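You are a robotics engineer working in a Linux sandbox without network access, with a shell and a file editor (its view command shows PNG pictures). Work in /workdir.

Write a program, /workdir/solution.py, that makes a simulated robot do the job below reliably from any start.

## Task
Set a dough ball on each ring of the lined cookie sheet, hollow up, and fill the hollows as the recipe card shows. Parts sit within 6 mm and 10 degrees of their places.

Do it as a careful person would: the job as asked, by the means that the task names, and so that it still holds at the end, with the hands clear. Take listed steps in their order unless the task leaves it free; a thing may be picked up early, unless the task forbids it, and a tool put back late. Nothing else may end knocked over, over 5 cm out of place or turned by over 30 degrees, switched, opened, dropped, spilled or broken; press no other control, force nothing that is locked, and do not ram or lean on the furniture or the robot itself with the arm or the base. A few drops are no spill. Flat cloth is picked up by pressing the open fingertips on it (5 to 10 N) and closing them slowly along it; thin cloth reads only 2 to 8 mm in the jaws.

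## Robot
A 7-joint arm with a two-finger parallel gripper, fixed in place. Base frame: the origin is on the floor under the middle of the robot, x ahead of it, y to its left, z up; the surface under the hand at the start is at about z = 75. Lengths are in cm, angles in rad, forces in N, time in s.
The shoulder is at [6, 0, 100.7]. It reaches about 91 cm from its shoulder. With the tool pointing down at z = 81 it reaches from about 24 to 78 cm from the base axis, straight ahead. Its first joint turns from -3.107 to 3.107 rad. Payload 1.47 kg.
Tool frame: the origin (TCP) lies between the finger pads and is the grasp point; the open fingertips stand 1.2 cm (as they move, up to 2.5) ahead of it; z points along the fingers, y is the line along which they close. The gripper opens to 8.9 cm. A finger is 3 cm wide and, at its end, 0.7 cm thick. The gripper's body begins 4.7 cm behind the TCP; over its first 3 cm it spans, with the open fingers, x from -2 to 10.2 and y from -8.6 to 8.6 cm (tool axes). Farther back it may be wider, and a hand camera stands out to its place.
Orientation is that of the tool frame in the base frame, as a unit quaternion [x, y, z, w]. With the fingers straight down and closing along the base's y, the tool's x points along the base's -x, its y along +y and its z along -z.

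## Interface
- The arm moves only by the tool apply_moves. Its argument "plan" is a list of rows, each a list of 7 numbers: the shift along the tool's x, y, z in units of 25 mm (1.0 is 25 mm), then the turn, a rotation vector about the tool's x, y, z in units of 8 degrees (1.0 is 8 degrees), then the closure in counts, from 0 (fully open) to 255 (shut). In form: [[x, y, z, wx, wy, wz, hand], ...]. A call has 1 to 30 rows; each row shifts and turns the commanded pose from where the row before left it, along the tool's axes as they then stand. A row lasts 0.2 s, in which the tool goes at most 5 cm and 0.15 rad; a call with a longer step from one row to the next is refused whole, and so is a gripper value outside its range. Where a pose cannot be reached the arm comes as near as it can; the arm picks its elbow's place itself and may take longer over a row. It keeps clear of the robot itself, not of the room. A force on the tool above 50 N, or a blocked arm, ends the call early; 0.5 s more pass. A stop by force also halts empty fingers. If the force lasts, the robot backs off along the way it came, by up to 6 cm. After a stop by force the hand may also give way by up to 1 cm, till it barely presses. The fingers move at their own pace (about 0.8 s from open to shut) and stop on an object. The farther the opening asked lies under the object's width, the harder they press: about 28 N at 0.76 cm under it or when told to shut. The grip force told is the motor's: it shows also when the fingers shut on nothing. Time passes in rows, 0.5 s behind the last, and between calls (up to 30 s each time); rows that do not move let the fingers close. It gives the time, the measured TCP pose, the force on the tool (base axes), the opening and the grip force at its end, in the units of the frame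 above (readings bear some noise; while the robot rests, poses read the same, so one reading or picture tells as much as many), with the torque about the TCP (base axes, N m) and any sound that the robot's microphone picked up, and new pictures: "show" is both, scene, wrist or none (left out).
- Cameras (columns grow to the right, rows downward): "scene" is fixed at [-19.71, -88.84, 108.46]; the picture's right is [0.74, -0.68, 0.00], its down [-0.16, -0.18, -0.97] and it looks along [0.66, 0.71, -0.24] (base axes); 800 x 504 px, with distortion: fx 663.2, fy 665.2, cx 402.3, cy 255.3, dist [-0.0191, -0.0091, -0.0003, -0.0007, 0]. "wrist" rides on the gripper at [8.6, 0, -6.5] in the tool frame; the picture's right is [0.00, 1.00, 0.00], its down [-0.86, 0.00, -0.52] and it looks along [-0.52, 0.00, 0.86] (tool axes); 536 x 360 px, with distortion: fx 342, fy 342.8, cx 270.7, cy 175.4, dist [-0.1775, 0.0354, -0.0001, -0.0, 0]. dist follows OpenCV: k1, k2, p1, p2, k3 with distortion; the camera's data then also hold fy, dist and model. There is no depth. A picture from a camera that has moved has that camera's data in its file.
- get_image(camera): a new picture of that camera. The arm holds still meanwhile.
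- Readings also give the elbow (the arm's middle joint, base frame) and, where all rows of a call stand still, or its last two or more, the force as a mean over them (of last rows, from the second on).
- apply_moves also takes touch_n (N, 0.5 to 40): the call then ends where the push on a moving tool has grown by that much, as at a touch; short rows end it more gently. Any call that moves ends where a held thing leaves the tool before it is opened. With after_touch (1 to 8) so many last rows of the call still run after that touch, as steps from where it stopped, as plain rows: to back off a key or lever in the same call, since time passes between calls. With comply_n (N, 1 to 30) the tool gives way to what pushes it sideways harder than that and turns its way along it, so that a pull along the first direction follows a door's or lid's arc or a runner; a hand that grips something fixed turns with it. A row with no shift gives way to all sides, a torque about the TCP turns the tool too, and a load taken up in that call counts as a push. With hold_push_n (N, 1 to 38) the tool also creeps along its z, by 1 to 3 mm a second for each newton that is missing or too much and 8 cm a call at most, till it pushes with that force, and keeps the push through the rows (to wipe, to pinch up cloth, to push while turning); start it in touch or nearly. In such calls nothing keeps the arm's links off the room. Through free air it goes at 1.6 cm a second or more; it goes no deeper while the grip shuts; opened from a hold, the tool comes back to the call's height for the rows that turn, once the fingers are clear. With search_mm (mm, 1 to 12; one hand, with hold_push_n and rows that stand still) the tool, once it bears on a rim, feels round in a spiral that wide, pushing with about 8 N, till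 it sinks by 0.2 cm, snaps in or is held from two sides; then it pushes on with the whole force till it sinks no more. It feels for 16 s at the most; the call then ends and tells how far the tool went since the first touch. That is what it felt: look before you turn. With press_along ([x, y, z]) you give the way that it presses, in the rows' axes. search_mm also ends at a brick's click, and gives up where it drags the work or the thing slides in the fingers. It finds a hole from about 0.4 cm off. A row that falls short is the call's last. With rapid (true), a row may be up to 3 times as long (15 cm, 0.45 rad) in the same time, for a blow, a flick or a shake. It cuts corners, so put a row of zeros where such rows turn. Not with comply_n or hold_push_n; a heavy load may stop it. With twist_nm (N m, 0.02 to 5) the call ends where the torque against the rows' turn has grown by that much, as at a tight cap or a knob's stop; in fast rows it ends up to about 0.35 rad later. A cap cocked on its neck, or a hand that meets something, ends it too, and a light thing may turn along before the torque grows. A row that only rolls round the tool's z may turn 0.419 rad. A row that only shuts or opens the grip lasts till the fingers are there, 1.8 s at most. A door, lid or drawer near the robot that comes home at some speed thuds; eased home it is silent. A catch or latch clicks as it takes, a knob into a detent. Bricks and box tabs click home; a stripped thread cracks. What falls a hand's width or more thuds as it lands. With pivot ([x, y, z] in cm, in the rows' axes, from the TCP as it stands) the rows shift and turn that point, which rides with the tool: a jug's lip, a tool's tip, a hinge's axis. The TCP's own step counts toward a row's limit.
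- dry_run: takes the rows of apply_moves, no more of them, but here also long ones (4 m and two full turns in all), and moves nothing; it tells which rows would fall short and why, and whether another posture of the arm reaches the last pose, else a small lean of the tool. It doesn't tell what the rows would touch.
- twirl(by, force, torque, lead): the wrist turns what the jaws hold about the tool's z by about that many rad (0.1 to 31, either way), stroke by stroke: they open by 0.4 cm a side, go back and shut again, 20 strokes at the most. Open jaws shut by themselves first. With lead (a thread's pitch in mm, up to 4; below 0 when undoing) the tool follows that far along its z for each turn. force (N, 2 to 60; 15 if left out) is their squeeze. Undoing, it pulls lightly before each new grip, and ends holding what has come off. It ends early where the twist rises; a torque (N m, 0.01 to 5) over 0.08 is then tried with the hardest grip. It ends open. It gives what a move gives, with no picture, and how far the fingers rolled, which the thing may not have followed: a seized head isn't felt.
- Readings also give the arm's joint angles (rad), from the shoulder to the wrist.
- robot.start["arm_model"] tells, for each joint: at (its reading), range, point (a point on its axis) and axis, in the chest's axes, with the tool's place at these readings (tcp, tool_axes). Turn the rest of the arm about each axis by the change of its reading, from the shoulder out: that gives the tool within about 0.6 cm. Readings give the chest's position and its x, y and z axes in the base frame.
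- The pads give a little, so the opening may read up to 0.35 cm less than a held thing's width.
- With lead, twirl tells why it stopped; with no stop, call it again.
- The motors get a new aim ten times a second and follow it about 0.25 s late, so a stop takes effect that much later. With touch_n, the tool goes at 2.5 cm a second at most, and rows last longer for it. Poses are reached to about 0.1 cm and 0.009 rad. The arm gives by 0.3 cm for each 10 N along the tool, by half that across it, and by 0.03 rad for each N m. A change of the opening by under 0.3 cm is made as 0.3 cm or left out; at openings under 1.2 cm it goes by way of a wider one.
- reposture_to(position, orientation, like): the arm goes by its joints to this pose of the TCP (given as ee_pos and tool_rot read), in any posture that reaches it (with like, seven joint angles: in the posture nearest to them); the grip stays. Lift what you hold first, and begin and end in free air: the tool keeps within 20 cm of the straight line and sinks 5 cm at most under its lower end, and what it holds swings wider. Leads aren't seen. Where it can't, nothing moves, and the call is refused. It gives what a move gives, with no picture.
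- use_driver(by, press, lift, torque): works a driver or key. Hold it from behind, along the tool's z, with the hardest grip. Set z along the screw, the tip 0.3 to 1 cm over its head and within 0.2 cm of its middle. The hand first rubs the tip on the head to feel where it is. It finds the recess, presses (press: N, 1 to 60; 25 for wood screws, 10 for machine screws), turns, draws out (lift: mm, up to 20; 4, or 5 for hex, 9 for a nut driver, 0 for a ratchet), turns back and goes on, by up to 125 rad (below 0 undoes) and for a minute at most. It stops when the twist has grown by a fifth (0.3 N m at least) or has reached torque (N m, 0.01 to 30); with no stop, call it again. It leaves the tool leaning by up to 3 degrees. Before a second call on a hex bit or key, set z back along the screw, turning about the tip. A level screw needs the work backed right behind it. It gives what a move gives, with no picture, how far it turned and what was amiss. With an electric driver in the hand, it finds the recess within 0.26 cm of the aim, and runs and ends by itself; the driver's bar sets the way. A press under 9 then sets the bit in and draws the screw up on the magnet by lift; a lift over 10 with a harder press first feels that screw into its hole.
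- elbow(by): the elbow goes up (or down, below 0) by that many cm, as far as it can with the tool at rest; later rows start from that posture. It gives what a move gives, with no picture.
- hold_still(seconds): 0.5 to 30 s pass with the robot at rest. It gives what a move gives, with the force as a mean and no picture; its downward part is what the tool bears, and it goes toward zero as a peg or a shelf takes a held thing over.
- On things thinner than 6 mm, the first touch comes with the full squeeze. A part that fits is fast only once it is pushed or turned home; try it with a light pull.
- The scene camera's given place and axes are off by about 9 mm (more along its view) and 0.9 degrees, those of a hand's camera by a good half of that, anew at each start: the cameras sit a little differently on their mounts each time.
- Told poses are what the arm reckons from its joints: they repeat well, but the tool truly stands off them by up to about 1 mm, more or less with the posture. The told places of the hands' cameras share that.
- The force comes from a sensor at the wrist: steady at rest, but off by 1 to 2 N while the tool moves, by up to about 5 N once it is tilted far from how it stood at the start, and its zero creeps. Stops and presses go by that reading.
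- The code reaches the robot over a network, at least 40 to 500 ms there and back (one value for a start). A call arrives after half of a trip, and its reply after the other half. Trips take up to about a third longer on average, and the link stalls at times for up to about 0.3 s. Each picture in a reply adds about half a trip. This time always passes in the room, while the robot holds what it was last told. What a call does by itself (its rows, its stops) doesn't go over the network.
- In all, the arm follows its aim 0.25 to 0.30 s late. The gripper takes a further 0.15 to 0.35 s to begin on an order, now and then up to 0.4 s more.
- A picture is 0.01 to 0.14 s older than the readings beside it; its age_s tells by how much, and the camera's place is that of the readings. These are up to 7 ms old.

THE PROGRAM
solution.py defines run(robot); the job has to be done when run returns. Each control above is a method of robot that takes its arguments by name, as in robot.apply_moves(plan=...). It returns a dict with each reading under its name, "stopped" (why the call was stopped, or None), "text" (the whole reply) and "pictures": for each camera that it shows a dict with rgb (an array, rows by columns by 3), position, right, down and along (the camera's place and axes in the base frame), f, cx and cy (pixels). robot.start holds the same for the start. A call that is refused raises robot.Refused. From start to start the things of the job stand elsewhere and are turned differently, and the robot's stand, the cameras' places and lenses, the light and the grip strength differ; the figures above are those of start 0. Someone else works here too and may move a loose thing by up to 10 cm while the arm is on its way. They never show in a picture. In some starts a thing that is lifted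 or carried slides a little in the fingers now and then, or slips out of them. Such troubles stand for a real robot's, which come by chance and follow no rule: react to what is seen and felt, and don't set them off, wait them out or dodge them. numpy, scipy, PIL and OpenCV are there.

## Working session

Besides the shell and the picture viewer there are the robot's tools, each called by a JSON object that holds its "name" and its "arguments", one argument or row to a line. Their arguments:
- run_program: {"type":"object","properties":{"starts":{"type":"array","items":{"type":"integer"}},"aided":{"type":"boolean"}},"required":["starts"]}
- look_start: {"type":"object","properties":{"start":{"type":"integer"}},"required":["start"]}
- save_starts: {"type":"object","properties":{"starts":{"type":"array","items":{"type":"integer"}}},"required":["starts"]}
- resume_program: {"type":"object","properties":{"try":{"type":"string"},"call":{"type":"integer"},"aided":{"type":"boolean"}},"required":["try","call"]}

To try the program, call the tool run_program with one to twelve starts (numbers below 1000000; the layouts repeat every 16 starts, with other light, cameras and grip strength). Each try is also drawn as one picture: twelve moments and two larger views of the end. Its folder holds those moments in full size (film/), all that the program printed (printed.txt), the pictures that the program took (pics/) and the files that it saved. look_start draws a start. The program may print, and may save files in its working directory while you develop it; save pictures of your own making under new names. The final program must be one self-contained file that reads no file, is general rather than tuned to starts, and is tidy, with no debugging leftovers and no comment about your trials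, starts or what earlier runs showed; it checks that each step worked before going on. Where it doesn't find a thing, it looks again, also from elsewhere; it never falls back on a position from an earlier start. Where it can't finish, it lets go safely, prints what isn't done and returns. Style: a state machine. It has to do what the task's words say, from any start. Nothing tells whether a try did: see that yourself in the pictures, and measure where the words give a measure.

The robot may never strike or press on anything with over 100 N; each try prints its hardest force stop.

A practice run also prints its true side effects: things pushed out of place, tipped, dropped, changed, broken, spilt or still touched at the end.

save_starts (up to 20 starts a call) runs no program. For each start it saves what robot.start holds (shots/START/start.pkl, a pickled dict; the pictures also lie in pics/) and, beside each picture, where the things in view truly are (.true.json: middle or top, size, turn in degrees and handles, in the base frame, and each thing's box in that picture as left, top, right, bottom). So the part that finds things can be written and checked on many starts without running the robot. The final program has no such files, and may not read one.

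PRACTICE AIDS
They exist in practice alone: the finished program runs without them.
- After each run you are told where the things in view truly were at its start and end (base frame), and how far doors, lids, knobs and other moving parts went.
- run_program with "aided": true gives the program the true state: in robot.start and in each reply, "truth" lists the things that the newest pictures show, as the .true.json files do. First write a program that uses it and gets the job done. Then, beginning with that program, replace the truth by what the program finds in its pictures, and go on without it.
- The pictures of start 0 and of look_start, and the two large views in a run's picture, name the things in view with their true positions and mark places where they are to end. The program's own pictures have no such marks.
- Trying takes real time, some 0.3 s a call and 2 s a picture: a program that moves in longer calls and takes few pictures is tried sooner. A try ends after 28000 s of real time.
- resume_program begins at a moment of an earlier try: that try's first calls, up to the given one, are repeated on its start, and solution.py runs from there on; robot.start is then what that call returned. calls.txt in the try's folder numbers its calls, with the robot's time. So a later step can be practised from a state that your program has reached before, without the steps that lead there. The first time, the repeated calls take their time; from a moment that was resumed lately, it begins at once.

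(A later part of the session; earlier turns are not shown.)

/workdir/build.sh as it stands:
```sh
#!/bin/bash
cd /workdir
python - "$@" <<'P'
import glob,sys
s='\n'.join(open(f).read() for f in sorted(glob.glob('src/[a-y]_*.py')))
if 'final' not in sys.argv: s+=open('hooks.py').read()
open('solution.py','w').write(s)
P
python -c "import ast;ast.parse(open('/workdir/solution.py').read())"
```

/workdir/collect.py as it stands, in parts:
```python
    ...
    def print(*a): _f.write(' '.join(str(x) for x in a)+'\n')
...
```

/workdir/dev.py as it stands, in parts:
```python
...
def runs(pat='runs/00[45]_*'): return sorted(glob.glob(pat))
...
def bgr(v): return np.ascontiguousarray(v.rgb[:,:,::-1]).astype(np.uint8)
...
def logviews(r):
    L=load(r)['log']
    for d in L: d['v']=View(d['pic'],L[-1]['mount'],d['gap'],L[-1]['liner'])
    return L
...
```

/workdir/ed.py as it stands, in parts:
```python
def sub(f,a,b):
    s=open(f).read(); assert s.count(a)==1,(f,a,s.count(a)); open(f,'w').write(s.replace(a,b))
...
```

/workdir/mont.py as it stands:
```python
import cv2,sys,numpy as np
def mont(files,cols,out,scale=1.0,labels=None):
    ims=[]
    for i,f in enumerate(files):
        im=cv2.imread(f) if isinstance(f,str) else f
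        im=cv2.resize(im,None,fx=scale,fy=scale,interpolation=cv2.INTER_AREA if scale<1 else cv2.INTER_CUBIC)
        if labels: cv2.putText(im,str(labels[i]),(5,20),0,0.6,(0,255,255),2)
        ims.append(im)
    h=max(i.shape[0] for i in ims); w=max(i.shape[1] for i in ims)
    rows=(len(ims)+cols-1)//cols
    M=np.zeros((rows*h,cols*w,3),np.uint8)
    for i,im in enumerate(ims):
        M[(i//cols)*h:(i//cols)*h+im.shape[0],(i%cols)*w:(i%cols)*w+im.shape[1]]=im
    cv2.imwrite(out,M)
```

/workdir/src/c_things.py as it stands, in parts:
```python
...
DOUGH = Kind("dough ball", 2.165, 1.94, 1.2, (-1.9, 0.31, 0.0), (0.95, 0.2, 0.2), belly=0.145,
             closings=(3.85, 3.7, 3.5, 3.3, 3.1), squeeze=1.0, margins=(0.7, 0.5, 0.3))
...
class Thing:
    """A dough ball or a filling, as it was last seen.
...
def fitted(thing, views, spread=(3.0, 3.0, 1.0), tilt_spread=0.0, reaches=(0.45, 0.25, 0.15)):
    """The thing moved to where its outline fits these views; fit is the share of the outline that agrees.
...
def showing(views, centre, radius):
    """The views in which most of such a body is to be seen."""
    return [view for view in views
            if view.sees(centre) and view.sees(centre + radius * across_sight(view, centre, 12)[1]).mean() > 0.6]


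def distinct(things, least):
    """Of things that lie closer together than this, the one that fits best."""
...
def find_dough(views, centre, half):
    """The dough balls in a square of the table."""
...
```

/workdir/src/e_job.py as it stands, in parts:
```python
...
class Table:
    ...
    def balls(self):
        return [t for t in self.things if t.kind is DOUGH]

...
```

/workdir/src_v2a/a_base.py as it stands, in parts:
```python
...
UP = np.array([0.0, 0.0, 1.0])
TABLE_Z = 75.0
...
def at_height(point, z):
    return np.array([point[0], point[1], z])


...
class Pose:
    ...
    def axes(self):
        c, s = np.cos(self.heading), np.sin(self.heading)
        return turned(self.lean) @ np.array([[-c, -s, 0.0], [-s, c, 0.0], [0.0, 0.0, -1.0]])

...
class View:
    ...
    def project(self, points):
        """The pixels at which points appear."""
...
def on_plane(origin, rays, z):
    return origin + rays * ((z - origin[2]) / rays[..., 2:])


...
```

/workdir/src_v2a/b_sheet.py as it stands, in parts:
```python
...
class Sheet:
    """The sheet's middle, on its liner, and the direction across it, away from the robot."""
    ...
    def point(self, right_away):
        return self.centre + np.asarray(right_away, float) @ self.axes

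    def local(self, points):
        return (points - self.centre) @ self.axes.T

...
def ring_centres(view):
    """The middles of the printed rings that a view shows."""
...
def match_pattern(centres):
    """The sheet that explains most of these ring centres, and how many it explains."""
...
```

```bash
cd /workdir && for s in 3 6; do echo == $s; grep -v "^     #" runs/033_start$s/dbg.txt | grep -A28 "INJECT" | grep -v -E "GRASP -> CARRY|SET_DOWN -> CHECK" | cut -c1-330 | head -52; done
```

```text
== 3
INJECT forget
#103 t=243 APPROACH -> GRASP (0.1s) dough ball [24.72 39.66 77.2 ] uv [-30.03  -2.99] tilt 0 goal [7.4 6.4] off 38.60 err [0.02 0.06 0.  ] tilt 0 | swing -5.90 lean 0.00 gap 5.7 offs [0.   0.   1.75] cost 0.00
#111 t=262 CARRY -> SET_DOWN (0.1s)  | swing -5.42 lean 0.00 gap 5.7 offs [0.   0.   1.75] cost 0.01
#118 t=281 SET_DOWN -> SEARCH (0.0s) 
#129 t=310 SEARCH -> CHOOSE (2.5s) d(-30.1,-9.9,77.20) d(-39.0,-2.6,77.20) d(-30.0,-3.0,77.20) d(-48.4,6.8,76.77) d(-36.7,-11.2,77.20) d(-49.5,-1.6,76.51) d(-43.7,-14.1,76.70) h(27.0,-9.2,76.60) w(44.5,-11.1,75.80) w(27.8,-5.9,76.60) w(27.5,-16.6,75.80) w(33.5,-3.7,76.60) c(30.6,7.7,75.80) c(20.4,-10.2,76.60) h(41.5,4.2,75.80) h
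#131 t=319 APPROACH -> GRASP (0.1s) dough ball [24.72 39.55 77.2 ] uv [-29.96  -3.07] tilt 0 goal [ 3.7 -0. ] off 33.80 err [0.02 0.05 0.  ] tilt 0 | swing -5.50 lean 0.00 gap 5.7 offs [0.   0.   1.75] cost 0.00
#138 t=337 CARRY -> SET_DOWN (0.1s)  | swing -4.78 lean 0.00 gap 5.7 offs [0.   0.   1.75] cost 0.00
#145 t=350 CHECK -> CHOOSE (0.0s) dough ball [50.7  18.05 76.6 ] uv [3.62 0.09] tilt 0 goal [ 3.7 -0. ] off 0.12 err [0.   0.05 0.  ] tilt 0
#147 t=355 APPROACH -> GRASP (0.1s) dough ball [19.82 34.81 77.2 ] uv [-30.07  -9.88] tilt 0 goal [-0.   6.4] off 34.20 err [0.02 0.01 0.  ] tilt 0 | swing -5.58 lean 0.00 gap 5.7 offs [0.   0.   1.75] cost 0.00
#153 t=372 CARRY -> CARRY (0.0s)  | swing -5.58 lean 0.00 gap 5.7 offs [0.   0.   1.75] cost 0.03
#156 t=376 CARRY -> SET_DOWN (0.1s)  | swing -5.58 lean 0.00 gap 5.7 offs [0.   0.   1.75] cost 0.00
#163 t=389 CHECK -> CHOOSE (0.0s) dough ball [52.58 25.09 76.6 ] uv [-0.03  6.39] tilt 0 goal [-0.   6.4] off 0.04 err [-0.02  0.09  0.  ] tilt 0
#165 t=394 APPROACH -> GRASP (0.1s) dough ball [14.2  38.57 77.2 ] uv [-36.71 -11.2 ] tilt 0 goal [ 0.  -6.4] off 37.02 err [-0.    0.07  0.  ] tilt 0 | swing -5.90 lean 0.00 gap 5.7 offs [0.   0.   1.75] cost 0.00
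#172 t=412 CARRY -> SET_DOWN (0.1s)  | swing -5.50 lean 0.00 gap 5.7 offs [0.   0.   1.75] cost 0.02
#179 t=425 CHECK -> CHOOSE (0.0s) dough ball [43.56 15.99 76.6 ] uv [ 0.02 -6.42] tilt 0 goal [ 0.  -6.4] off 0.02 err [-0.04 -0.01  0.  ] tilt 0
#181 t=431 APPROACH -> GRASP (0.1s) dough ball [18.66 46.3  77.2 ] uv [-39.02  -2.58] tilt 0 goal [-3.7  0. ] off 35.41 err [-0.04 -0.    0.  ] tilt 0 | swing -5.90 lean 0.00 gap 5.7 offs [0.   0.   1.75] cost 0.00
INJECT stack
#189 t=450 CARRY -> SET_DOWN (0.1s)  | swing -5.18 lean 0.00 gap 5.7 offs [0.   0.   1.75] cost 0.01
#196 t=462 CHECK -> SEARCH (0.0s) dough ball [57.95 19.87 79.05] uv [7.46 6.49] tilt 0 goal [7.5 6.5] off 0.05 err [0.05 0.07 0.05] tilt 0
#207 t=492 SEARCH -> CHOOSE (3.6s) d(-48.4,6.8,76.77) d(-49.5,-1.6,76.51) d(-43.7,-14.1,76.70) h(27.0,-9.2,76.60) w(44.5,-11.1,75.80) w(27.8,-5.9,76.60) w(27.5,-16.6,75.80) w(33.5,-3.7,76.60) c(30.6,7.7,75.80) c(20.4,-10.2,76.60) h(41.5,4.2,75.80) h(19.2,-8.8,75.80) d(3.6,0.1,76.60) d(11.0,-0.0,76.60) d(0.0,-6.4,76.60) d(7.4,-6.
#209 t=503 APPROACH -> GRASP (0.2s) dough ball [ 7.18 41.47 76.7 ] uv [-43.72 -14.11] tilt 29 goal [-3.7  0. ] off 42.44 err [-0.02  0.07 -0.1 ] tilt 26 | swing -5.90 lean 0.00 gap 5.7 offs [0.  0.  1.9] cost 0.60
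#216 t=522 CARRY -> SET_DOWN (0.1s)  | swing -4.70 lean 0.20 gap 5.7 offs [0.  0.  1.9] cost 2.44
#223 t=536 CHECK -> CHOOSE (0.0s) dough ball [45.53 23.47 76.6 ] uv [-3.87  0.26] tilt 0 goal [-3.7  0. ] off 0.32 err [0.03 0.07 0.  ] tilt 0
#225 t=539 APPROACH -> GRASP (0.1s) dough ball [45.51 23.48 76.6 ] uv [-3.89  0.25] tilt 0 goal [-3.7  0. ] off 0.32 err [0.01 0.08 0.  ] tilt 0 | swing -4.70 lean 0.00 gap 5.7 offs [0.   0.   1.75] cost 0.00
#232 t=553 CARRY -> SET_DOWN (0.1s)  | swing -4.70 lean 0.00 gap 5.7 offs [0.   0.   1.75] cost 0.00
#239 t=566 CHECK -> CHOOSE (0.0s) dough ball [45.45 23.11 76.6 ] uv [-3.68 -0.05] tilt 0 goal [-3.7  0. ] off 0.05 err [-0.05  0.01  0.  ] tilt 0
#242 t=577 APPROACH -> GRASP (0.2s) dough ball [18.62 59.56 76.78] uv [-48.42   6.77] tilt 35 goal [-7.4 -6.4] off 43.08 err [ 0.02  0.06 -0.02] tilt 31 | swing -1.26 lean 0.00 gap 5.7 offs [0.   0.   1.75] cost 0.45
#249 t=596 CARRY -> SET_DOWN (0.2s)  | swing -2.78 lean 0.16 gap 5.7 offs [0.   0.   1.75] cost 3.31
#256 t=609 CHECK -> CHOOSE (0.0s) dough ball [37.7 21.4 76.6] uv [-7.95 -6.74] tilt 0 goal [-7.4 -6.4] off 0.64 err [-0. -0.  0.] tilt 0
#258 t=612 APPROACH -> GRASP (0.1s) dough ball [37.74 21.4  76.6 ] uv [-7.92 -6.71] tilt 0 goal [-7.4 -6.4] off 0.60 err [0.04 0.   0.  ] tilt 0 | swing -2.78 lean 0.00 gap 5.7 offs [0.   0.   1.75] cost 0.00
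#266 t=627 CARRY -> SET_DOWN (0.1s)  | swing -2.78 lean 0.00 gap 5.7 offs [0.   0.   1.75] cost 0.00
#273 t=641 CHECK -> CHOOSE (0.0s) dough ball [38.29 21.23 76.6 ] uv [-7.41 -6.44] tilt 0 goal [-7.4 -6.4] off 0.03 err [-0.01  0.03  0.  ] tilt 0
#275 t=646 APPROACH -> GRASP (0.2s) dough ball [11.93 54.27 76.51] uv [-49.41  -1.7 ] tilt 18 goal [-7.4  6.4] off 42.78 err [ 0.03 -0.03 -0.09] tilt 15 | swing -3.66 lean 0.00 gap 5.7 offs [0.   0.   2.05] cost 1.30
#282 t=665 CARRY -> SET_DOWN (0.1s)  | swing -4.54 lean 0.24 gap 5.7 offs [0.   0.   2.05] cost 1.00
== 6
INJECT forget
#106 t=239 APPROACH -> GRASP (0.1s) dough ball [40.67  5.39 77.2 ] uv [-30.25  -3.56] tilt 0 goal [7.4 6.4] off 38.95 err [-0.13  0.09  0.  ] tilt 0 | swing -5.90 lean 0.00 gap 5.7 offs [0.   0.   1.75] cost 0.00
#113 t=257 CARRY -> SET_DOWN (0.1s)  | swing -5.26 lean 0.00 gap 5.7 offs [0.   0.   1.75] cost 0.01
#120 t=275 SET_DOWN -> SEARCH (0.0s) 
#131 t=304 SEARCH -> CHOOSE (2.0s) d(-29.9,-10.5,77.20) d(-30.3,-3.6,77.20) d(-44.0,2.7,77.20) d(-36.8,-10.8,77.20) d(-37.1,-3.9,77.20) d(-44.0,-4.1,77.20) d(-46.8,-15.2,76.88) h(33.1,-11.6,76.60) h(26.6,-10.5,76.60) c(25.9,-2.1,76.60) c(41.0,-8.6,75.80) w(30.4,4.0,75.80) w(36.2,-2.7,76.60) w(40.0,4.0,75.80) w(17.8,-13.7,75.80) 
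#133 t=311 APPROACH -> GRASP (0.1s) dough ball [40.55  5.37 77.21] uv [-30.23  -3.68] tilt 0 goal [ 3.7 -0. ] off 34.13 err [-0.15  0.07  0.01] tilt 0 | swing -5.50 lean 0.00 gap 5.7 offs [0.   0.   1.75] cost 0.00
#140 t=328 CARRY -> SET_DOWN (0.1s)  | swing -4.70 lean 0.00 gap 5.7 offs [0.   0.   1.75] cost 0.00
#148 t=343 CHECK -> CHOOSE (0.0s) dough ball [ 44.2  -28.57  76.6 ] uv [ 3.71 -0.03] tilt 0 goal [ 3.7 -0. ] off 0.03 err [-0.2   0.13  0.  ] tilt 0
#150 t=347 APPROACH -> GRASP (0.1s) dough ball [33.77  5.07 77.21] uv [-29.93 -10.47] tilt 0 goal [0.  6.4] off 34.36 err [-0.13 -0.03  0.01] tilt 0 | swing -5.50 lean 0.00 gap 5.7 offs [0.   0.   1.75] cost 0.00
#158 t=366 CARRY -> SET_DOWN (0.1s)  | swing -5.34 lean 0.00 gap 5.7 offs [0.   0.   1.75] cost 0.02
#165 t=379 CHECK -> CHOOSE (0.0s) dough ball [ 50.61 -24.79  76.6 ] uv [-0.07  6.38] tilt 0 goal [0.  6.4] off 0.08 err [-0.19  0.21  0.  ] tilt 0
#167 t=383 APPROACH -> GRASP (0.1s) dough ball [40.41 12.22 77.2 ] uv [-37.08  -3.82] tilt 0 goal [-0.  -6.4] off 37.17 err [-0.19  0.02  0.  ] tilt 0 | swing -5.90 lean 0.00 gap 5.7 offs [0.   0.   1.75] cost 0.00
#178 t=405 CARRY -> SET_DOWN (0.1s)  | swing -5.18 lean 0.00 gap 5.7 offs [0.   0.   1.75] cost 0.01
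#186 t=420 CHECK -> CHOOSE (0.0s) dough ball [ 37.79 -24.78  76.6 ] uv [-0.07 -6.44] tilt 0 goal [-0.  -6.4] off 0.08 err [-0.11  0.22  0.  ] tilt 0
#188 t=423 APPROACH -> GRASP (0.1s) dough ball [33.52 11.93 77.2 ] uv [-36.79 -10.71] tilt 0 goal [-3.7  0. ] off 34.78 err [-0.18 -0.07  0.  ] tilt 0 | swing -5.90 lean 0.00 gap 5.7 offs [0.   0.   1.75] cost 0.00
INJECT stack
#195 t=442 CARRY -> SET_DOWN (0.1s)  | swing -4.94 lean 0.00 gap 5.7 offs [0.   0.   1.75] cost 0.01
#202 t=452 CHECK -> SEARCH (0.0s) dough ball [ 50.75 -32.11  79.05] uv [7.25 6.52] tilt 0 goal [7.2 6.6] off 0.12 err [-0.15  0.19  0.05] tilt 0
#213 t=480 SEARCH -> CHOOSE (2.7s) d(-44.0,2.7,77.20) d(-44.0,-4.1,77.20) d(-46.8,-15.2,76.88) h(33.1,-11.6,76.60) h(26.6,-10.5,76.60) c(25.9,-2.1,76.60) c(41.0,-8.6,75.80) w(30.4,4.0,75.80) w(36.2,-2.7,76.60) w(40.0,4.0,75.80) w(17.8,-13.7,75.80) h(26.4,3.4,75.80) h(28.6,2.5,75.80) h(32.5,2.6,75.80) h(18.5,-10.9,75.80) h(22.8,-
#215 t=490 APPROACH -> GRASP (0.1s) dough ball [46.91 19.16 77.2 ] uv [-44.01   2.68] tilt 0 goal [7.4 6.4] off 51.55 err [-0.19 -0.04  0.  ] tilt 0 | swing -5.74 lean 0.00 gap 5.7 offs [0.   0.   1.75] cost 0.00
#225 t=512 CARRY -> SET_DOWN (0.1s)  | swing -5.26 lean 0.00 gap 5.7 offs [0.   0.   1.75] cost 0.02
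#233 t=533 SET_DOWN -> SEARCH (0.0s) 
#244 t=562 SEARCH -> CHOOSE (3.1s) d(-44.0,2.7,77.20) d(-44.0,-4.1,77.20) d(-46.8,-15.2,76.88) h(33.1,-11.6,76.60) h(26.6,-10.5,76.60) c(25.9,-2.1,76.60) c(41.0,-8.6,75.80) w(30.4,4.0,75.80) w(36.2,-2.7,76.60) w(40.0,4.0,75.80) w(17.8,-13.7,75.80) h(26.4,3.4,75.80) h(28.6,2.5,75.80) h(32.5,2.6,75.80) h(18.5,-10.9,75.80) h(22.8,-
#246 t=572 APPROACH -> SEARCH (0.1s) dough ball [46.91 19.16 77.2 ] uv [-44.01   2.68] tilt 0 goal [-3.7  0. ] off 40.40 err [-0.69 -0.74  0.  ] tilt 0 | swing -5.74 lean 0.00 gap 5.7 offs [0.   0.   1.75] cost 0.00
#257 t=601 SEARCH -> CHOOSE (1.5s) d(-46.8,-15.2,76.88) h(33.1,-11.6,76.60) h(26.6,-10.5,76.60) c(25.9,-2.1,76.60) c(41.0,-8.6,75.80) w(30.4,4.0,75.80) w(36.2,-2.7,76.60) w(40.0,4.0,75.80) w(17.8,-13.7,75.80) h(26.4,3.4,75.80) h(28.6,2.5,75.80) h(32.5,2.6,75.80) h(18.5,-10.9,75.80) h(22.8,-15.4,75.80) d(3.7,-0.0,76.60) d(11.1,-0
#259 t=606 APPROACH -> GRASP (0.1s) dough ball [40.14 19.08 77.21] uv [-43.93  -4.09] tilt 0 goal [-3.7  0. ] off 40.44 err [-0.16 -0.02  0.01] tilt 0 | swing -4.78 lean 0.00 gap 5.7 offs [0.   0.   1.75] cost 0.00
#269 t=628 CARRY -> SET_DOWN (0.1s)  | swing -3.74 lean 0.00 gap 5.7 offs [0.   0.   1.75] cost 0.00
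#277 t=644 CHECK -> CHOOSE (0.0s) dough ball [ 44.23 -21.18  76.6 ] uv [-3.68  0.  ] tilt 0 goal [-3.7  0. ] off 0.02 err [-0.17  0.02  0.  ] tilt 0
#279 t=648 APPROACH -> GRASP (0.1s) dough ball [47.49 19.82 77.2 ] uv [-44.67   3.26] tilt 0 goal [-7.4 -6.4] off 38.51 err [-0.11 -0.08  0.  ] tilt 0 | swing -4.70 lean 0.00 gap 5.7 offs [0.   0.   1.75] cost 0.00
#286 t=666 CARRY -> SET_DOWN (0.1s)  | swing -3.10 lean 0.00 gap 5.7 offs [0.   0.   1.75] cost 0.03
#294 t=681 CHECK -> CHOOSE (0.0s) dough ball [ 37.65 -17.41  76.6 ] uv [-7.45 -6.58] tilt 0 goal [-7.4 -6.4] off 0.17 err [-0.15 -0.01  0.  ] tilt 0
#296 t=685 APPROACH -> GRASP (0.1s) dough ball [29.1  21.83 76.88] uv [-46.68 -15.13] tilt 34 goal [-7.4  6.4] off 44.80 err [-0.1  -0.07  0.08] tilt 31 | swing -4.38 lean 0.00 gap 5.7 offs [0.   0.   1.75] cost 0.00
#304 t=706 CARRY -> SET_DOWN (0.2s)  | swing -0.38 lean 0.16 gap 5.7 offs [0.   0.   1.75] cost 3.28
#311 t=718 CHECK -> CHOOSE (0.0s) dough ball [ 50.18 -17.26  76.6 ] uv [-7.6   5.95] tilt 0 goal [-7.4  6.4] off 0.50 err [-0.12  0.14  0.  ] tilt 0
#314 t=729 APPROACH -> GRASP (0.1s) dough ball [ 50.12 -17.27  76.6 ] uv [-7.59  5.89] tilt 0 goal [-7.4  6.4] off 0.55 err [-0.18  0.13  0.  ] tilt 0 | swing -5.26 lean 0.00 gap 5.7 offs [0.   0.   1.75] cost 0.00
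```

```bash
cd /workdir && for s in 3 6; do echo == $s; grep -E " (SEARCH|SURVEY|INSPECT) ->" runs/033_start$s/dbg.txt | sed -E 's/ [hcw]\([^)]*\)//g' | cut -c1-330; done; grep -v "^     #" runs/033_start3/dbg.txt | tail -22 | sed -E 's/ [hcw]\([^)]*\)//g' | cut -c1-200
```

```text
== 3
#52 t=125 SURVEY -> CHOOSE (9.4s) d(-27.7,4.1,77.20) d(-20.6,0.6,77.20) d(-30.1,-9.9,77.20) d(-23.2,-9.9,77.20) d(-39.0,-2.6,77.20) d(-30.1,-3.0,77.20) d(-48.4,6.8,76.77) d(-36.7,-11.2,77.20) d(-49.5,-1.6,76.51) d(-43.7,-14.1,76.70) N=21
#129 t=310 SEARCH -> CHOOSE (2.5s) d(-30.1,-9.9,77.20) d(-39.0,-2.6,77.20) d(-30.0,-3.0,77.20) d(-48.4,6.8,76.77) d(-36.7,-11.2,77.20) d(-49.5,-1.6,76.51) d(-43.7,-14.1,76.70) d(7.4,6.3,76.60) d(11.0,-0.0,76.60) d(7.4,-6.4,76.60) N=21
#207 t=492 SEARCH -> CHOOSE (3.6s) d(-48.4,6.8,76.77) d(-49.5,-1.6,76.51) d(-43.7,-14.1,76.70) d(3.6,0.1,76.60) d(11.0,-0.0,76.60) d(0.0,-6.4,76.60) d(7.4,-6.4,76.60) d(-0.0,6.4,76.60) d(7.4,6.3,76.60) N=20
#322 t=770 SURVEY -> CHOOSE (8.2s) d(3.6,0.1,76.60) d(-7.3,6.4,76.60) d(-0.0,6.4,76.60) d(7.4,-6.4,76.60) d(-7.4,-6.4,76.60) d(-3.7,-0.0,76.60) d(0.0,-6.4,76.60) d(11.0,0.0,76.60) d(7.4,6.3,76.60) N=19
#377 t=929 SURVEY -> CHOOSE (14.2s) d(0.0,-6.4,76.60) d(-7.4,-6.5,76.60) d(-3.7,-0.1,76.60) d(3.6,0.1,76.60) d(7.4,-6.4,76.60) d(11.0,-0.0,76.60) d(-7.3,6.4,76.60) d(0.0,6.4,76.60) d(7.4,6.3,76.60) N=19
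#432 t=1088 SURVEY -> CHOOSE (14.4s) d(0.0,-6.4,76.60) d(-7.3,6.4,76.60) d(7.4,-6.4,76.60) d(0.0,6.4,76.60) d(-3.7,-0.0,76.60) d(-7.4,-6.5,76.60) d(3.6,0.1,76.60) d(11.0,0.0,76.60) d(7.4,6.3,76.60) N=19
== 6
#52 t=122 SURVEY -> CHOOSE (9.7s) d(-29.9,-10.5,77.20) d(-30.2,-3.6,77.20) d(-44.0,2.7,77.20) d(-28.1,3.7,77.20) d(-36.8,-10.8,77.20) d(-20.7,-10.9,77.20) d(-37.1,-3.9,77.20) d(-20.9,3.0,77.20) d(-44.0,-4.1,77.20) d(-46.8,-15.2,76.88) N=24
#131 t=304 SEARCH -> CHOOSE (2.0s) d(-29.9,-10.5,77.20) d(-30.3,-3.6,77.20) d(-44.0,2.7,77.20) d(-36.8,-10.8,77.20) d(-37.1,-3.9,77.20) d(-44.0,-4.1,77.20) d(-46.8,-15.2,76.88) d(7.3,6.4,76.60) d(11.1,-0.1,76.60) d(7.4,-6.6,76.60) N=24
#213 t=480 SEARCH -> CHOOSE (2.7s) d(-44.0,2.7,77.20) d(-44.0,-4.1,77.20) d(-46.8,-15.2,76.88) d(-0.1,-6.4,76.60) d(3.7,-0.0,76.60) d(11.1,-0.0,76.60) d(7.4,-6.5,76.60) d(-0.1,6.4,76.60) N=22
#244 t=562 SEARCH -> CHOOSE (3.1s) d(-44.0,2.7,77.20) d(-44.0,-4.1,77.20) d(-46.8,-15.2,76.88) d(3.7,-0.0,76.60) d(11.1,-0.1,76.60) d(-0.1,-6.4,76.60) d(7.4,-6.5,76.60) d(-0.1,6.4,76.60) d(7.3,6.6,76.60) N=23
#257 t=601 SEARCH -> CHOOSE (1.5s) d(-46.8,-15.2,76.88) d(3.7,-0.0,76.60) d(11.1,-0.1,76.60) d(-0.1,-6.4,76.60) d(7.4,-6.5,76.60) d(-0.1,6.4,76.60) d(7.3,6.6,76.60) d(-43.9,-4.0,77.20) d(-44.7,3.3,77.20) N=23
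#361 t=847 SURVEY -> CHOOSE (8.8s) d(3.8,0.0,76.60) d(-7.4,6.4,76.60) d(-7.5,-6.6,76.60) d(7.5,-6.5,76.60) d(-3.7,0.0,76.60) d(0.0,-6.5,76.60) d(0.1,6.4,76.60) d(11.3,-0.0,76.60) d(7.4,6.6,76.60) d(7.0,9.4,78.29) N=23
#391 t=924 SEARCH -> CHOOSE (3.9s) d(7.5,-6.5,76.60) d(11.3,-0.0,76.60) d(7.4,6.6,76.60) d(6.9,9.4,78.29) d(-7.4,6.4,76.60) d(-7.5,-6.6,76.60) d(0.1,-6.5,76.60) d(3.8,-0.0,76.60) d(-3.7,0.0,76.60) d(0.1,6.4,76.60) N=23
#795 t=1882 INSPECT -> CHOOSE (6.2s) d(7.4,-6.5,76.60) d(-0.1,-6.4,76.60) d(-0.1,6.4,76.60) d(-7.5,6.4,76.60) d(-7.6,-6.5,76.60) d(-3.8,0.0,76.60) d(11.1,-0.0,76.60) d(3.7,0.0,76.60) d(-11.2,0.0,76.60) d(7.3,6.5,76.60) N=23
#254 t=608 SET_DOWN -> CHECK (0.0s) 
#256 t=609 CHECK -> CHOOSE (0.0s) dough ball [37.7 21.4 76.6] uv [-7.95 -6.74] tilt 0 goal [-7.4 -6.4] off 0.64 err [-0. -0.  0.] tilt 0
#258 t=612 APPROACH -> GRASP (0.1s) dough ball [37.74 21.4  76.6 ] uv [-7.92 -6.71] tilt 0 goal [-7.4 -6.4] off 0.60 err [0.04 0.   0.  ] tilt 0 | swing -2.78 lean 0.00 gap 5.7 offs [0.   0.   1.75] c
#263 t=623 GRASP -> CARRY (0.0s) 
#266 t=627 CARRY -> SET_DOWN (0.1s)  | swing -2.78 lean 0.00 gap 5.7 offs [0.   0.   1.75] cost 0.00
#271 t=639 SET_DOWN -> CHECK (0.0s) 
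#273 t=641 CHECK -> CHOOSE (0.0s) dough ball [38.29 21.23 76.6 ] uv [-7.41 -6.44] tilt 0 goal [-7.4 -6.4] off 0.03 err [-0.01  0.03  0.  ] tilt 0
#275 t=646 APPROACH -> GRASP (0.2s) dough ball [11.93 54.27 76.51] uv [-49.41  -1.7 ] tilt 18 goal [-7.4  6.4] off 42.78 err [ 0.03 -0.03 -0.09] tilt 15 | swing -3.66 lean 0.00 gap 5.7 offs [0.   0.  
#279 t=656 GRASP -> CARRY (0.0s) 
#282 t=665 CARRY -> SET_DOWN (0.1s)  | swing -4.54 lean 0.24 gap 5.7 offs [0.   0.   2.05] cost 1.00
#287 t=677 SET_DOWN -> CHECK (0.0s) 
#289 t=678 CHECK -> CHOOSE (0.0s) dough ball [47.42 30.29 76.6 ] uv [-7.36  6.43] tilt 0 goal [-7.4  6.4] off 0.05 err [ 0.02 -0.01  0.  ] tilt 0
#289 t=678 CHOOSE -> SURVEY (0.0s) 
#322 t=770 SURVEY -> CHOOSE (8.2s) d(3.6,0.1,76.60) d(-7.3,6.4,76.60) d(-0.0,6.4,76.60) d(7.4,-6.4,76.60) d(-7.4,-6.4,76.60) d(-3.7,-0.0,76.60) d(0.0,-6.4,76.60) d(11.0,0.0,76.60) d(7.4,6.3,76.60) N=1
#322 t=770 CHOOSE -> SURVEY (0.0s) 
#377 t=929 SURVEY -> CHOOSE (14.2s) d(0.0,-6.4,76.60) d(-7.4,-6.5,76.60) d(-3.7,-0.1,76.60) d(3.6,0.1,76.60) d(7.4,-6.4,76.60) d(11.0,-0.0,76.60) d(-7.3,6.4,76.60) d(0.0,6.4,76.60) d(7.4,6.3,76.60) N=
#377 t=929 CHOOSE -> SURVEY (0.0s) 
#432 t=1088 SURVEY -> CHOOSE (14.4s) d(0.0,-6.4,76.60) d(-7.3,6.4,76.60) d(7.4,-6.4,76.60) d(0.0,6.4,76.60) d(-3.7,-0.0,76.60) d(-7.4,-6.5,76.60) d(3.6,0.1,76.60) d(11.0,0.0,76.60) d(7.4,6.3,76.60) N=
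#432 t=1088 CHOOSE -> SURVEY (0.0s) 
#433 t=1091 FINISH -> None (0.0s) 
elbow (113.6, 433, [0.145, 0.99, -0.77, 0.682, 0.384, 1.567, 1.367]) squeeze {'dough ball': 3.4}
visits {'FIND_SHEET': 1, 'CALIBRATE': 1, 'READ_CARD': 1, 'SURVEY': 5, 'CHOOSE': 17, 'APPROACH': 13, 'GRASP': 13, 'CARRY': 14, 'SET_DOWN': 13, 'CHECK': 12, 'EXAMINE': 0, 'TILT': 0, 'SEARCH': 2, 'INSPEC
```

```bash
cd /workdir && cat dev.py; cat ed.py
```

```text
import glob,pickle,os,sys,time
for f in sorted(glob.glob('/workdir/src/[a-y]_*.py')): exec(compile(open(f).read(),f,'exec'))
from mont import mont
np.set_printoptions(suppress=True,precision=3,linewidth=200)
def runs(pat='runs/00[45]_*'): return sorted(glob.glob(pat))
def load(r):
    D=pickle.load(open(r+'/log.pkl','rb')); return D
def bgr(v): return np.ascontiguousarray(v.rgb[:,:,::-1]).astype(np.uint8)
def prep(r):
    """recalibrated views of a collecting run"""
    D=load(r); c=r+'/cal.pkl'
    if not os.path.exists(c):
        sheet=Sheet(at_height(D['sheet'][0],LINER_Z),D['sheet'][1]); views=[View(d['pic'],D['mount'],d['gap']) for d in D['log'] if d['tag']=='cal']
        m=D['mount']
        for _ in range(2): sheet,m,w=calibrate(views,sheet,m)
        print('cal',r,w); pickle.dump((sheet.centre,sheet.facing,m),open(c,'wb'))
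    c,f,m=pickle.load(open(c,'rb')); V={}
    for d in D['log']: V.setdefault(d['tag'],[]).append(View(d['pic'],m,d['gap']))
    lin=liner_colour(V['cal'][:2],Sheet(c,f))
    for vs in V.values():
        for v in vs: v.liner=lin.astype(np.float32)
    T={}
    for d in D['log']:
        for t in d['truth']: T[(t['name'],round(t['centre'][0]),round(t['centre'][1]))]=t
    T=list(T.values()); T=[t for i,t in enumerate(T) if all(apart(t['centre'],u['centre'])>.5 or t['name']!=u['name'] for u in T[:i])]
    return Sheet(c,f),V,T
def logviews(r):
    L=load(r)['log']
    for d in L: d['v']=View(d['pic'],L[-1]['mount'],d['gap'],L[-1]['liner'])
    return L
def crop(v,p,h=70):
    x,y=np.clip(v.project(np.array(p,float)),0,(535,359)).astype(int); return cv2.copyMakeBorder(bgr(v),h,h,h,h,0)[y:y+2*h,x:x+2*h].copy()
def sub(f,a,b):
    s=open(f).read(); assert s.count(a)==1,(f,a,s.count(a)); open(f,'w').write(s.replace(a,b))
A,B,C,D,E=['src/'+x+'.py' for x in ('a_base','b_sheet','c_things','d_plan','e_job')]
```

```bash
cd /workdir && cat > t.py <<'P'
exec(open('dev.py').read())
for r in runs('runs/033_*'):
    L=logviews(r); S=Sheet(*L[-1]['info']['sheet'])
    sc=[d for d in L if d['tag'] in('search','survey')]
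    for k in range(0,len(sc),5):
        g=sc[k:k+5]; views=[d['v'] for d in g]
        T=[t for d in g for t in (d['truth'] or []) if 'dough' in t['name'] and t['centre'][2]>78]
        if not T: continue
        c=np.array(T[0]['centre']); seen=showing(views,c,DOUGH.radius)
        out=[]
        for z in (77,79.0):
            if seen:
                b=fitted(Thing(DOUGH,at_height(c+(.2,.2,0),z)),seen,tilt_spread=.5); out.append((z,b.centre.round(2),round(b.fit,2),round(np.degrees(b.tilt))))
        print(r,g[0]['n'],len(seen),c,out)
    # ordinary balls started high
    g=sc[0:5]; views=[d['v'] for d in g]
    for b in find_dough(views,S.point((-34,-3)),20):
        h=fitted(Thing(DOUGH,b.centre+2.4*UP),b.views,tilt_spread=.5); print('   ',b.centre,round(b.fit,2),'->',h.centre,round(h.fit,2))
P
timeout 500 python t.py
```

```text
runs/033_start3 199 5 [57.9 19.8 79. ] [(77, array([57.93, 19.83, 78.97]), np.float64(0.74), 1), (79.0, array([57.93, 19.83, 78.97]), np.float64(0.75), 1)]
runs/033_start3 292 0 [57.9 19.8 79. ] []
runs/033_start3 303 5 [57.9 19.8 79. ] [(77, array([57.73, 19.8 , 76.74]), np.float64(0.6), 19), (79.0, array([57.86, 19.87, 79.  ]), np.float64(0.67), 20)]
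runs/033_start3 314 1 [57.9 19.8 79. ] [(77, array([58.01, 19.51, 77.11]), np.float64(0.62), 16), (79.0, array([57.97, 19.76, 79.02]), np.float64(0.62), 17)]
runs/033_start3 325 0 [57.9 19.8 79. ] []
runs/033_start3 336 1 [57.9 19.8 79. ] [(77, array([57.93, 19.75, 76.53]), np.float64(0.62), 15), (79.0, array([57.53, 19.96, 79.28]), np.float64(0.62), 19)]
runs/033_start3 347 5 [57.9 19.8 79. ] [(77, array([57.92, 19.85, 79.  ]), np.float64(0.81), 6), (79.0, array([57.92, 19.85, 79.  ]), np.float64(0.81), 5)]
runs/033_start3 358 0 [57.9 19.8 79. ] []
runs/033_start3 369 0 [57.9 19.8 79. ] []
runs/033_start3 380 0 [57.9 19.8 79. ] []
runs/033_start3 391 1 [57.9 19.8 79. ] [(77, array([57.83, 19.78, 76.68]), np.float64(0.62), 19), (79.0, array([57.57, 19.95, 79.3 ]), np.float64(0.65), 18)]
runs/033_start3 402 5 [57.9 19.8 79. ] [(77, array([57.93, 19.86, 78.98]), np.float64(0.8), 6), (79.0, array([57.93, 19.86, 78.99]), np.float64(0.8), 6)]
runs/033_start3 413 0 [57.9 19.8 79. ] []
runs/033_start3 424 0 [57.9 19.8 79. ] []
    [31.384 43.022 77.191] 1.0 -> [31.383 43.021 77.196] 1.0
    [33.935 35.565 77.172] 1.0 -> [33.899 35.667 79.903] 0.31
    [19.835 34.806 77.177] 1.0 -> [19.835 34.807 77.181] 1.0
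    [24.717 29.933 77.196] 1.0 -> [24.717 29.934 77.2  ] 1.0
    [18.667 46.262 77.151] 1.0 -> [18.666 46.262 77.157] 1.0
    [24.703 39.673 77.178] 1.0 -> [24.702 39.673 77.182] 1.0
    [18.6   59.556 76.774] 0.99 -> [18.591 59.539 76.802] 0.99
    [14.22  38.576 77.196] 0.98 -> [14.219 38.577 77.202] 0.98
    [11.943 54.344 76.506] 0.93 -> [11.947 54.342 76.508] 0.93
    [ 7.168 41.423 76.686] 0.92 -> [ 7.172 41.424 76.728] 0.9
runs/033_start6 205 5 [ 50.9 -32.3  79. ] [(77, array([ 50.83, -32.13,  79.  ]), np.float64(0.72), 5), (79.0, array([ 50.83, -32.13,  79.01]), np.float64(0.72), 5)]
runs/033_start6 236 5 [ 53.8 -32.   78.2] [(77, array([ 53.68, -31.84,  78.11]), np.float64(0.78), 54), (79.0, array([ 53.68, -31.83,  78.11]), np.float64(0.78), 53)]
runs/033_start6 249 0 [ 53.8 -32.   78.2] []
runs/033_start6 331 0 [ 53.8 -32.   78.1] []
runs/033_start6 342 2 [ 53.8 -32.   78.1] [(77, array([ 53.54, -31.85,  78.4 ]), np.float64(0.69), 45), (79.0, array([ 53.56, -31.84,  78.48]), np.float64(0.61), 37)]
runs/033_start6 353 1 [ 53.8 -32.   78.1] [(77, array([ 53.78, -31.08,  77.43]), np.float64(0.85), 49), (79.0, array([ 53.71, -31.55,  77.91]), np.float64(0.82), 51)]
runs/033_start6 383 4 [ 53.7 -31.9  78.1] [(77, array([ 53.64, -31.74,  78.19]), np.float64(0.78), 57), (79.0, array([ 53.64, -31.73,  78.2 ]), np.float64(0.79), 58)]
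    [33.791  5.093 77.306] 1.0 -> [33.792  5.093 77.31 ] 1.0
    [40.652  5.379 77.27 ] 1.0 -> [40.651  5.379 77.275] 1.0
    [46.896 19.162 77.218] 1.0 -> [46.895 19.16  77.223] 1.0
    [47.944  3.235 77.245] 1.0 -> [47.944  3.236 77.25 ] 1.0
    [33.505 11.979 77.302] 1.0 -> [33.506 11.978 77.308] 1.0
    [33.371 -4.135 77.365] 0.99 -> [33.371 -4.135 77.371] 0.99
    [40.37  12.249 77.256] 0.99 -> [40.371 12.249 77.261] 0.99
    [47.238 -3.89  77.268] 0.99 -> [47.237 -3.887 77.274] 0.99
    [40.096 19.114 77.262] 0.98 -> [40.096 19.11  77.264] 0.98
    [29.038 21.908 76.871] 0.95 -> [29.045 21.899 76.894] 0.95
```

```bash
cd /workdir && python - <<'P'
from ed import *
sub(C,'''        if seen:
            ball = fitted(Thing(DOUGH, grid[index]), seen, tilt_spread=0.5)
            if ball.fit > 0.55 and TABLE_Z + 0.7 < ball.centre[2] < TABLE_Z + 5.0:
                balls.append(ball)
    return distinct(balls, 2.3)
''','''        if seen:
            balls.append(fitted(Thing(DOUGH, grid[index]), seen, tilt_spread=0.5))
        if len(seen) > 3 and balls[-1].fit < 0.85:      # a poor outline may be that of two, one on the other
            balls.append(fitted(Thing(DOUGH, balls[-1].centre + 2 * DOUGH.half_height * UP), seen, tilt_spread=0.5))
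    return distinct([ball for ball in balls if ball.fit > 0.55 and 0.7 < ball.centre[2] - TABLE_Z < 5.0], 2.1)
''')
P
cat > t.py <<'P'
exec(open('dev.py').read())
n=0
for r in runs(sys.argv[1]):
    L=logviews(r); S=Sheet(*L[-1]['info']['sheet'])
    sc=[d for d in L if d['tag'] in('search','survey','inspect')]
    for k in range(0,len(sc),5):
        g=sc[k:k+5]; views=[d['v'] for d in g]
        T=[t for d in g for t in (d['truth'] or []) if 'dough' in t['name']]
        c=on_plane(views[0].place,views[0].axes[:,2],TABLE_Z)
        B=find_dough(views,c,20); n+=1
        for b in B:
            e=min([np.linalg.norm(b.centre-t['centre']) for t in T],default=99)
            if (e>.8 or b.centre[2]>77.8): print(r,g[0]['n'],len(b.views),S.local(b.centre).round(1),b.centre[2].round(2),round(b.fit,2),'err',round(e,2))
        for v in views: v.__dict__.pop('tones',None)
    del L,sc,g,views
print(n)
P
timeout 560 python t.py 'runs/03[23]_*'
```

```text
runs/032_start12 22 1 [-29.6  18.9] 76.2 0.57 err 7.97
runs/032_start12 437 1 [ 1.3 22.1] 77.06 1.0 err 15.9
runs/032_start12 437 1 [ 7.4 22.5] 76.95 1.0 err 15.96
runs/032_start12 527 1 [ 1.4 22.2] 77.06 1.0 err 16.0
runs/032_start12 527 1 [ 7.5 22.6] 77.0 1.0 err 16.01
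runs/032_start28 947 1 [-3.7 21.9] 77.25 1.0 err 15.96
runs/033_start3 33 1 [ 0.5 22.3] 77.34 1.0 err 30.31
runs/033_start3 121 1 [ 1.2 24.9] 79.02 0.78 err 19.73
runs/033_start3 121 1 [ 8.3 25.3] 78.6 0.71 err 19.14
runs/033_start3 199 1 [ 1.2 24.9] 79.01 0.79 err 18.75
runs/033_start3 199 5 [7.5 6.5] 78.97 0.74 err 0.05
runs/033_start3 199 1 [ 8.4 25.4] 78.43 0.71 err 19.02
runs/033_start3 303 1 [ 0.5 22.3] 77.35 1.0 err 15.96
runs/033_start3 303 5 [7.4 6.4] 79.0 0.67 err 0.08
runs/033_start3 347 1 [ 4.5 21.5] 76.88 1.0 err 15.41
runs/033_start3 347 1 [-1.7 21.3] 77.13 1.0 err 15.07
runs/033_start3 347 5 [7.4 6.5] 79.0 0.81 err 0.06
runs/033_start3 402 1 [ 4.6 21.5] 76.87 1.0 err 15.42
runs/033_start3 402 1 [-1.7 21.3] 77.11 1.0 err 15.1
runs/033_start3 402 5 [7.5 6.5] 78.99 0.8 err 0.07
runs/033_start6 123 1 [-10.8  24.7] 78.1 0.77 err 25.82
runs/033_start6 205 5 [7.3 6.6] 79.01 0.72 err 0.19
runs/033_start6 205 1 [-10.8  24.7] 77.83 0.66 err 21.18
runs/033_start6 236 1 [-11.   24.7] 77.73 0.73 err 21.31
runs/033_start6 342 3 [7.  9.4] 78.3 0.72 err 0.31
runs/033_start6 383 4 [6.9 9.4] 78.19 0.78 err 0.19
runs/033_start6 787 1 [ 5.1 20.6] 76.55 1.0 err 14.12
runs/033_start6 787 1 [-1.3 20.6] 76.79 1.0 err 14.12
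49
```

```bash
cd /workdir && ./build.sh && cmp hooks.py hooks_plain.py && sed -n 194,199p runs/033_start3/calls.txt | cut -c1-150; sed -n 286,291p runs/033_start3/calls.txt | cut -c1-150
```

```text
194 460.2 s apply_moves
195 462.2 s apply_moves
196 462.6 s get_image
197 469.8 s apply_moves
198 473.4 s apply_moves
199 473.9 s get_image
286 675.0 s apply_moves
287 676.8 s apply_moves
288 678.1 s apply_moves
289 678.6 s get_image
290 685.8 s apply_moves
291 689.6 s apply_moves
```

{"name": "resume_program", "arguments": {
  "try": "033_start3",
  "call": 289,
  "aided": true
}}

```text
start 3: the program ran to its end; ended at 762 s after 28 calls; force stops 0; side effects: none; picture: runs/034_start3/film.png
truly, at the start (base frame, cm): lined cookie sheet middle [48.1, 20.5, 75.7], turned -45.0 degrees; thumbprint dough ball middle [18.6, 59.5, 76.9], turned -124.0 degrees; thumbprint dough ball middle [7.2, 41.4, 76.8], turned 3.0 degrees; thumbprint dough ball middle [19.8, 34.8, 77.2], turned 49.0 degrees; thumbprint dough ball middle [11.9, 54.3, 76.6], turned 36.0 degrees; thumbprint dough ball middle [24.7, 29.9, 77.2], turned 143.0 degrees; thumbprint dough ball middle [14.2, 38.5, 77.2], turned -138.0 degrees; thumbprint dough ball middle [24.7, 39.6, 77.2], turned -123.0 degrees; thumbprint dough ball middle [18.6, 46.3, 77.2], turned -150.0 degrees; thumbprint dough ball middle [33.9, 35.5, 77.2], turned 64.0 degrees; thumbprint dough ball middle [31.4, 43.0, 77.2], turned 139.0 degrees; hazelnut middle [63.7, 10.0, 75.8], turned 73.0 degrees; candied cherry middle [75.2, 4.3, 75.8], turned -44.0 degrees; white chocolate drop middle [71.7, -18.6, 75.8], turned 19.0 degrees; white chocolate drop middle [63.6, -3.3, 76.6], turned -123.0 degrees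; hazelnut middle [57.0, 2.9, 75.8], turned 144.0 degrees
truly, at the end (base frame, cm): lined cookie sheet middle [48.1, 20.5, 75.7], turned -45.0 degrees; thumbprint dough ball middle [38.3, 21.2, 76.6], turned 108.0 degrees; thumbprint dough ball middle [45.5, 23.1, 76.6], turned 17.0 degrees; thumbprint dough ball middle [52.6, 25.0, 76.6], turned 13.0 degrees; thumbprint dough ball middle [47.4, 30.3, 76.6], turned -62.0 degrees; thumbprint dough ball middle [57.8, 19.8, 76.6], turned 109.0 degrees; thumbprint dough ball middle [43.6, 16.0, 76.6], turned -169.0 degrees; thumbprint dough ball middle [50.7, 18.0, 76.6], turned -128.0 degrees; thumbprint dough ball middle [57.9, 19.8, 79.0], turned -163.0 degrees; thumbprint dough ball middle [55.9, 12.8, 76.6], turned 82.0 degrees; thumbprint dough ball middle [48.8, 10.8, 76.6], turned 126.0 degrees; hazelnut middle [63.7, 10.0, 75.8], turned 73.0 degrees; candied cherry middle [75.2, 4.3, 75.8], turned -44.0 degrees; white chocolate drop middle [71.7, -18.6, 75.8], turned 19.0 degrees; white chocolate drop middle [63.6, -3.3, 76.6], turned -123.0 degrees; hazelnut middle [57.0, 2.9, 75.8], turned 144.0 degrees
Not done: the sheet or the card was not found.
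```

```bash
cd /workdir && cat runs/034_start3/dbg.txt | cut -c1-200; cat > t.py <<'P'
exec(open('dev.py').read())
L=logviews('runs/034_start3'); ims=[]
for d in L:
    v=d['v']; c=ring_centres(v); s,n=match_pattern(c); print(d['n'],len(c),round(n,2),s)
    im=bgr(v)
    for p in v.project(c): cv2.circle(im,tuple(int(x) for x in p),3,(0,255,0),-1)
    ims.append(im)
cv2.imwrite('v.png',np.vstack([np.hstack(ims[0:2]),np.hstack(ims[2:4])]))
P
timeout 300 python t.py
```

```text
#27 t=760 FIND_SHEET -> FINISH (0.7s) 
#28 t=762 FINISH -> None (0.0s) 
elbow (120.4, 26, [1.265, -0.796, -1.796, 1.004, -0.634, 2.004, -2.398]) squeeze {}
visits {'FIND_SHEET': 1, 'CALIBRATE': 0, 'READ_CARD': 0, 'SURVEY': 0, 'CHOOSE': 0, 'APPROACH': 0, 'GRASP': 0, 'CARRY': 0, 'SET_DOWN': 0, 'CHECK': 0, 'EXAMINE': 0, 'TILT': 0, 'SEARCH': 0, 'INSPECT': 0,
4 17 7.98 Sheet(centre=array([47.967, 21.178, 75.4  ]), facing=np.float64(0.7853981633974485))
6 3 2.99 Sheet(centre=array([43.49 , 29.705, 75.4  ]), facing=np.float64(1.8160954433880843))
8 2 2.0 Sheet(centre=array([46.011, 27.029, 75.4  ]), facing=np.float64(-0.2709468503384205))
10 19 2.0 Sheet(centre=array([ 66.097, -11.218,  75.4  ]), facing=np.float64(0.05400150037596843))
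12 1 0 None
15 20 2.72 Sheet(centre=array([  1.898, -63.555,  75.4  ]), facing=np.float64(-2.414950312908069))
17 20 2.99 Sheet(centre=array([51.303, 22.091, 75.4  ]), facing=np.float64(-0.2452991165931876))
19 2 0 None
21 14 2.43 Sheet(centre=array([ 32.1 , -67.27,  75.4 ]), facing=np.float64(-1.723503813580533))
24 1 0 None
27 16 2.35 Sheet(centre=array([ 18.55 , -78.013,  75.4  ]), facing=np.float64(-1.2545054827550164))
```

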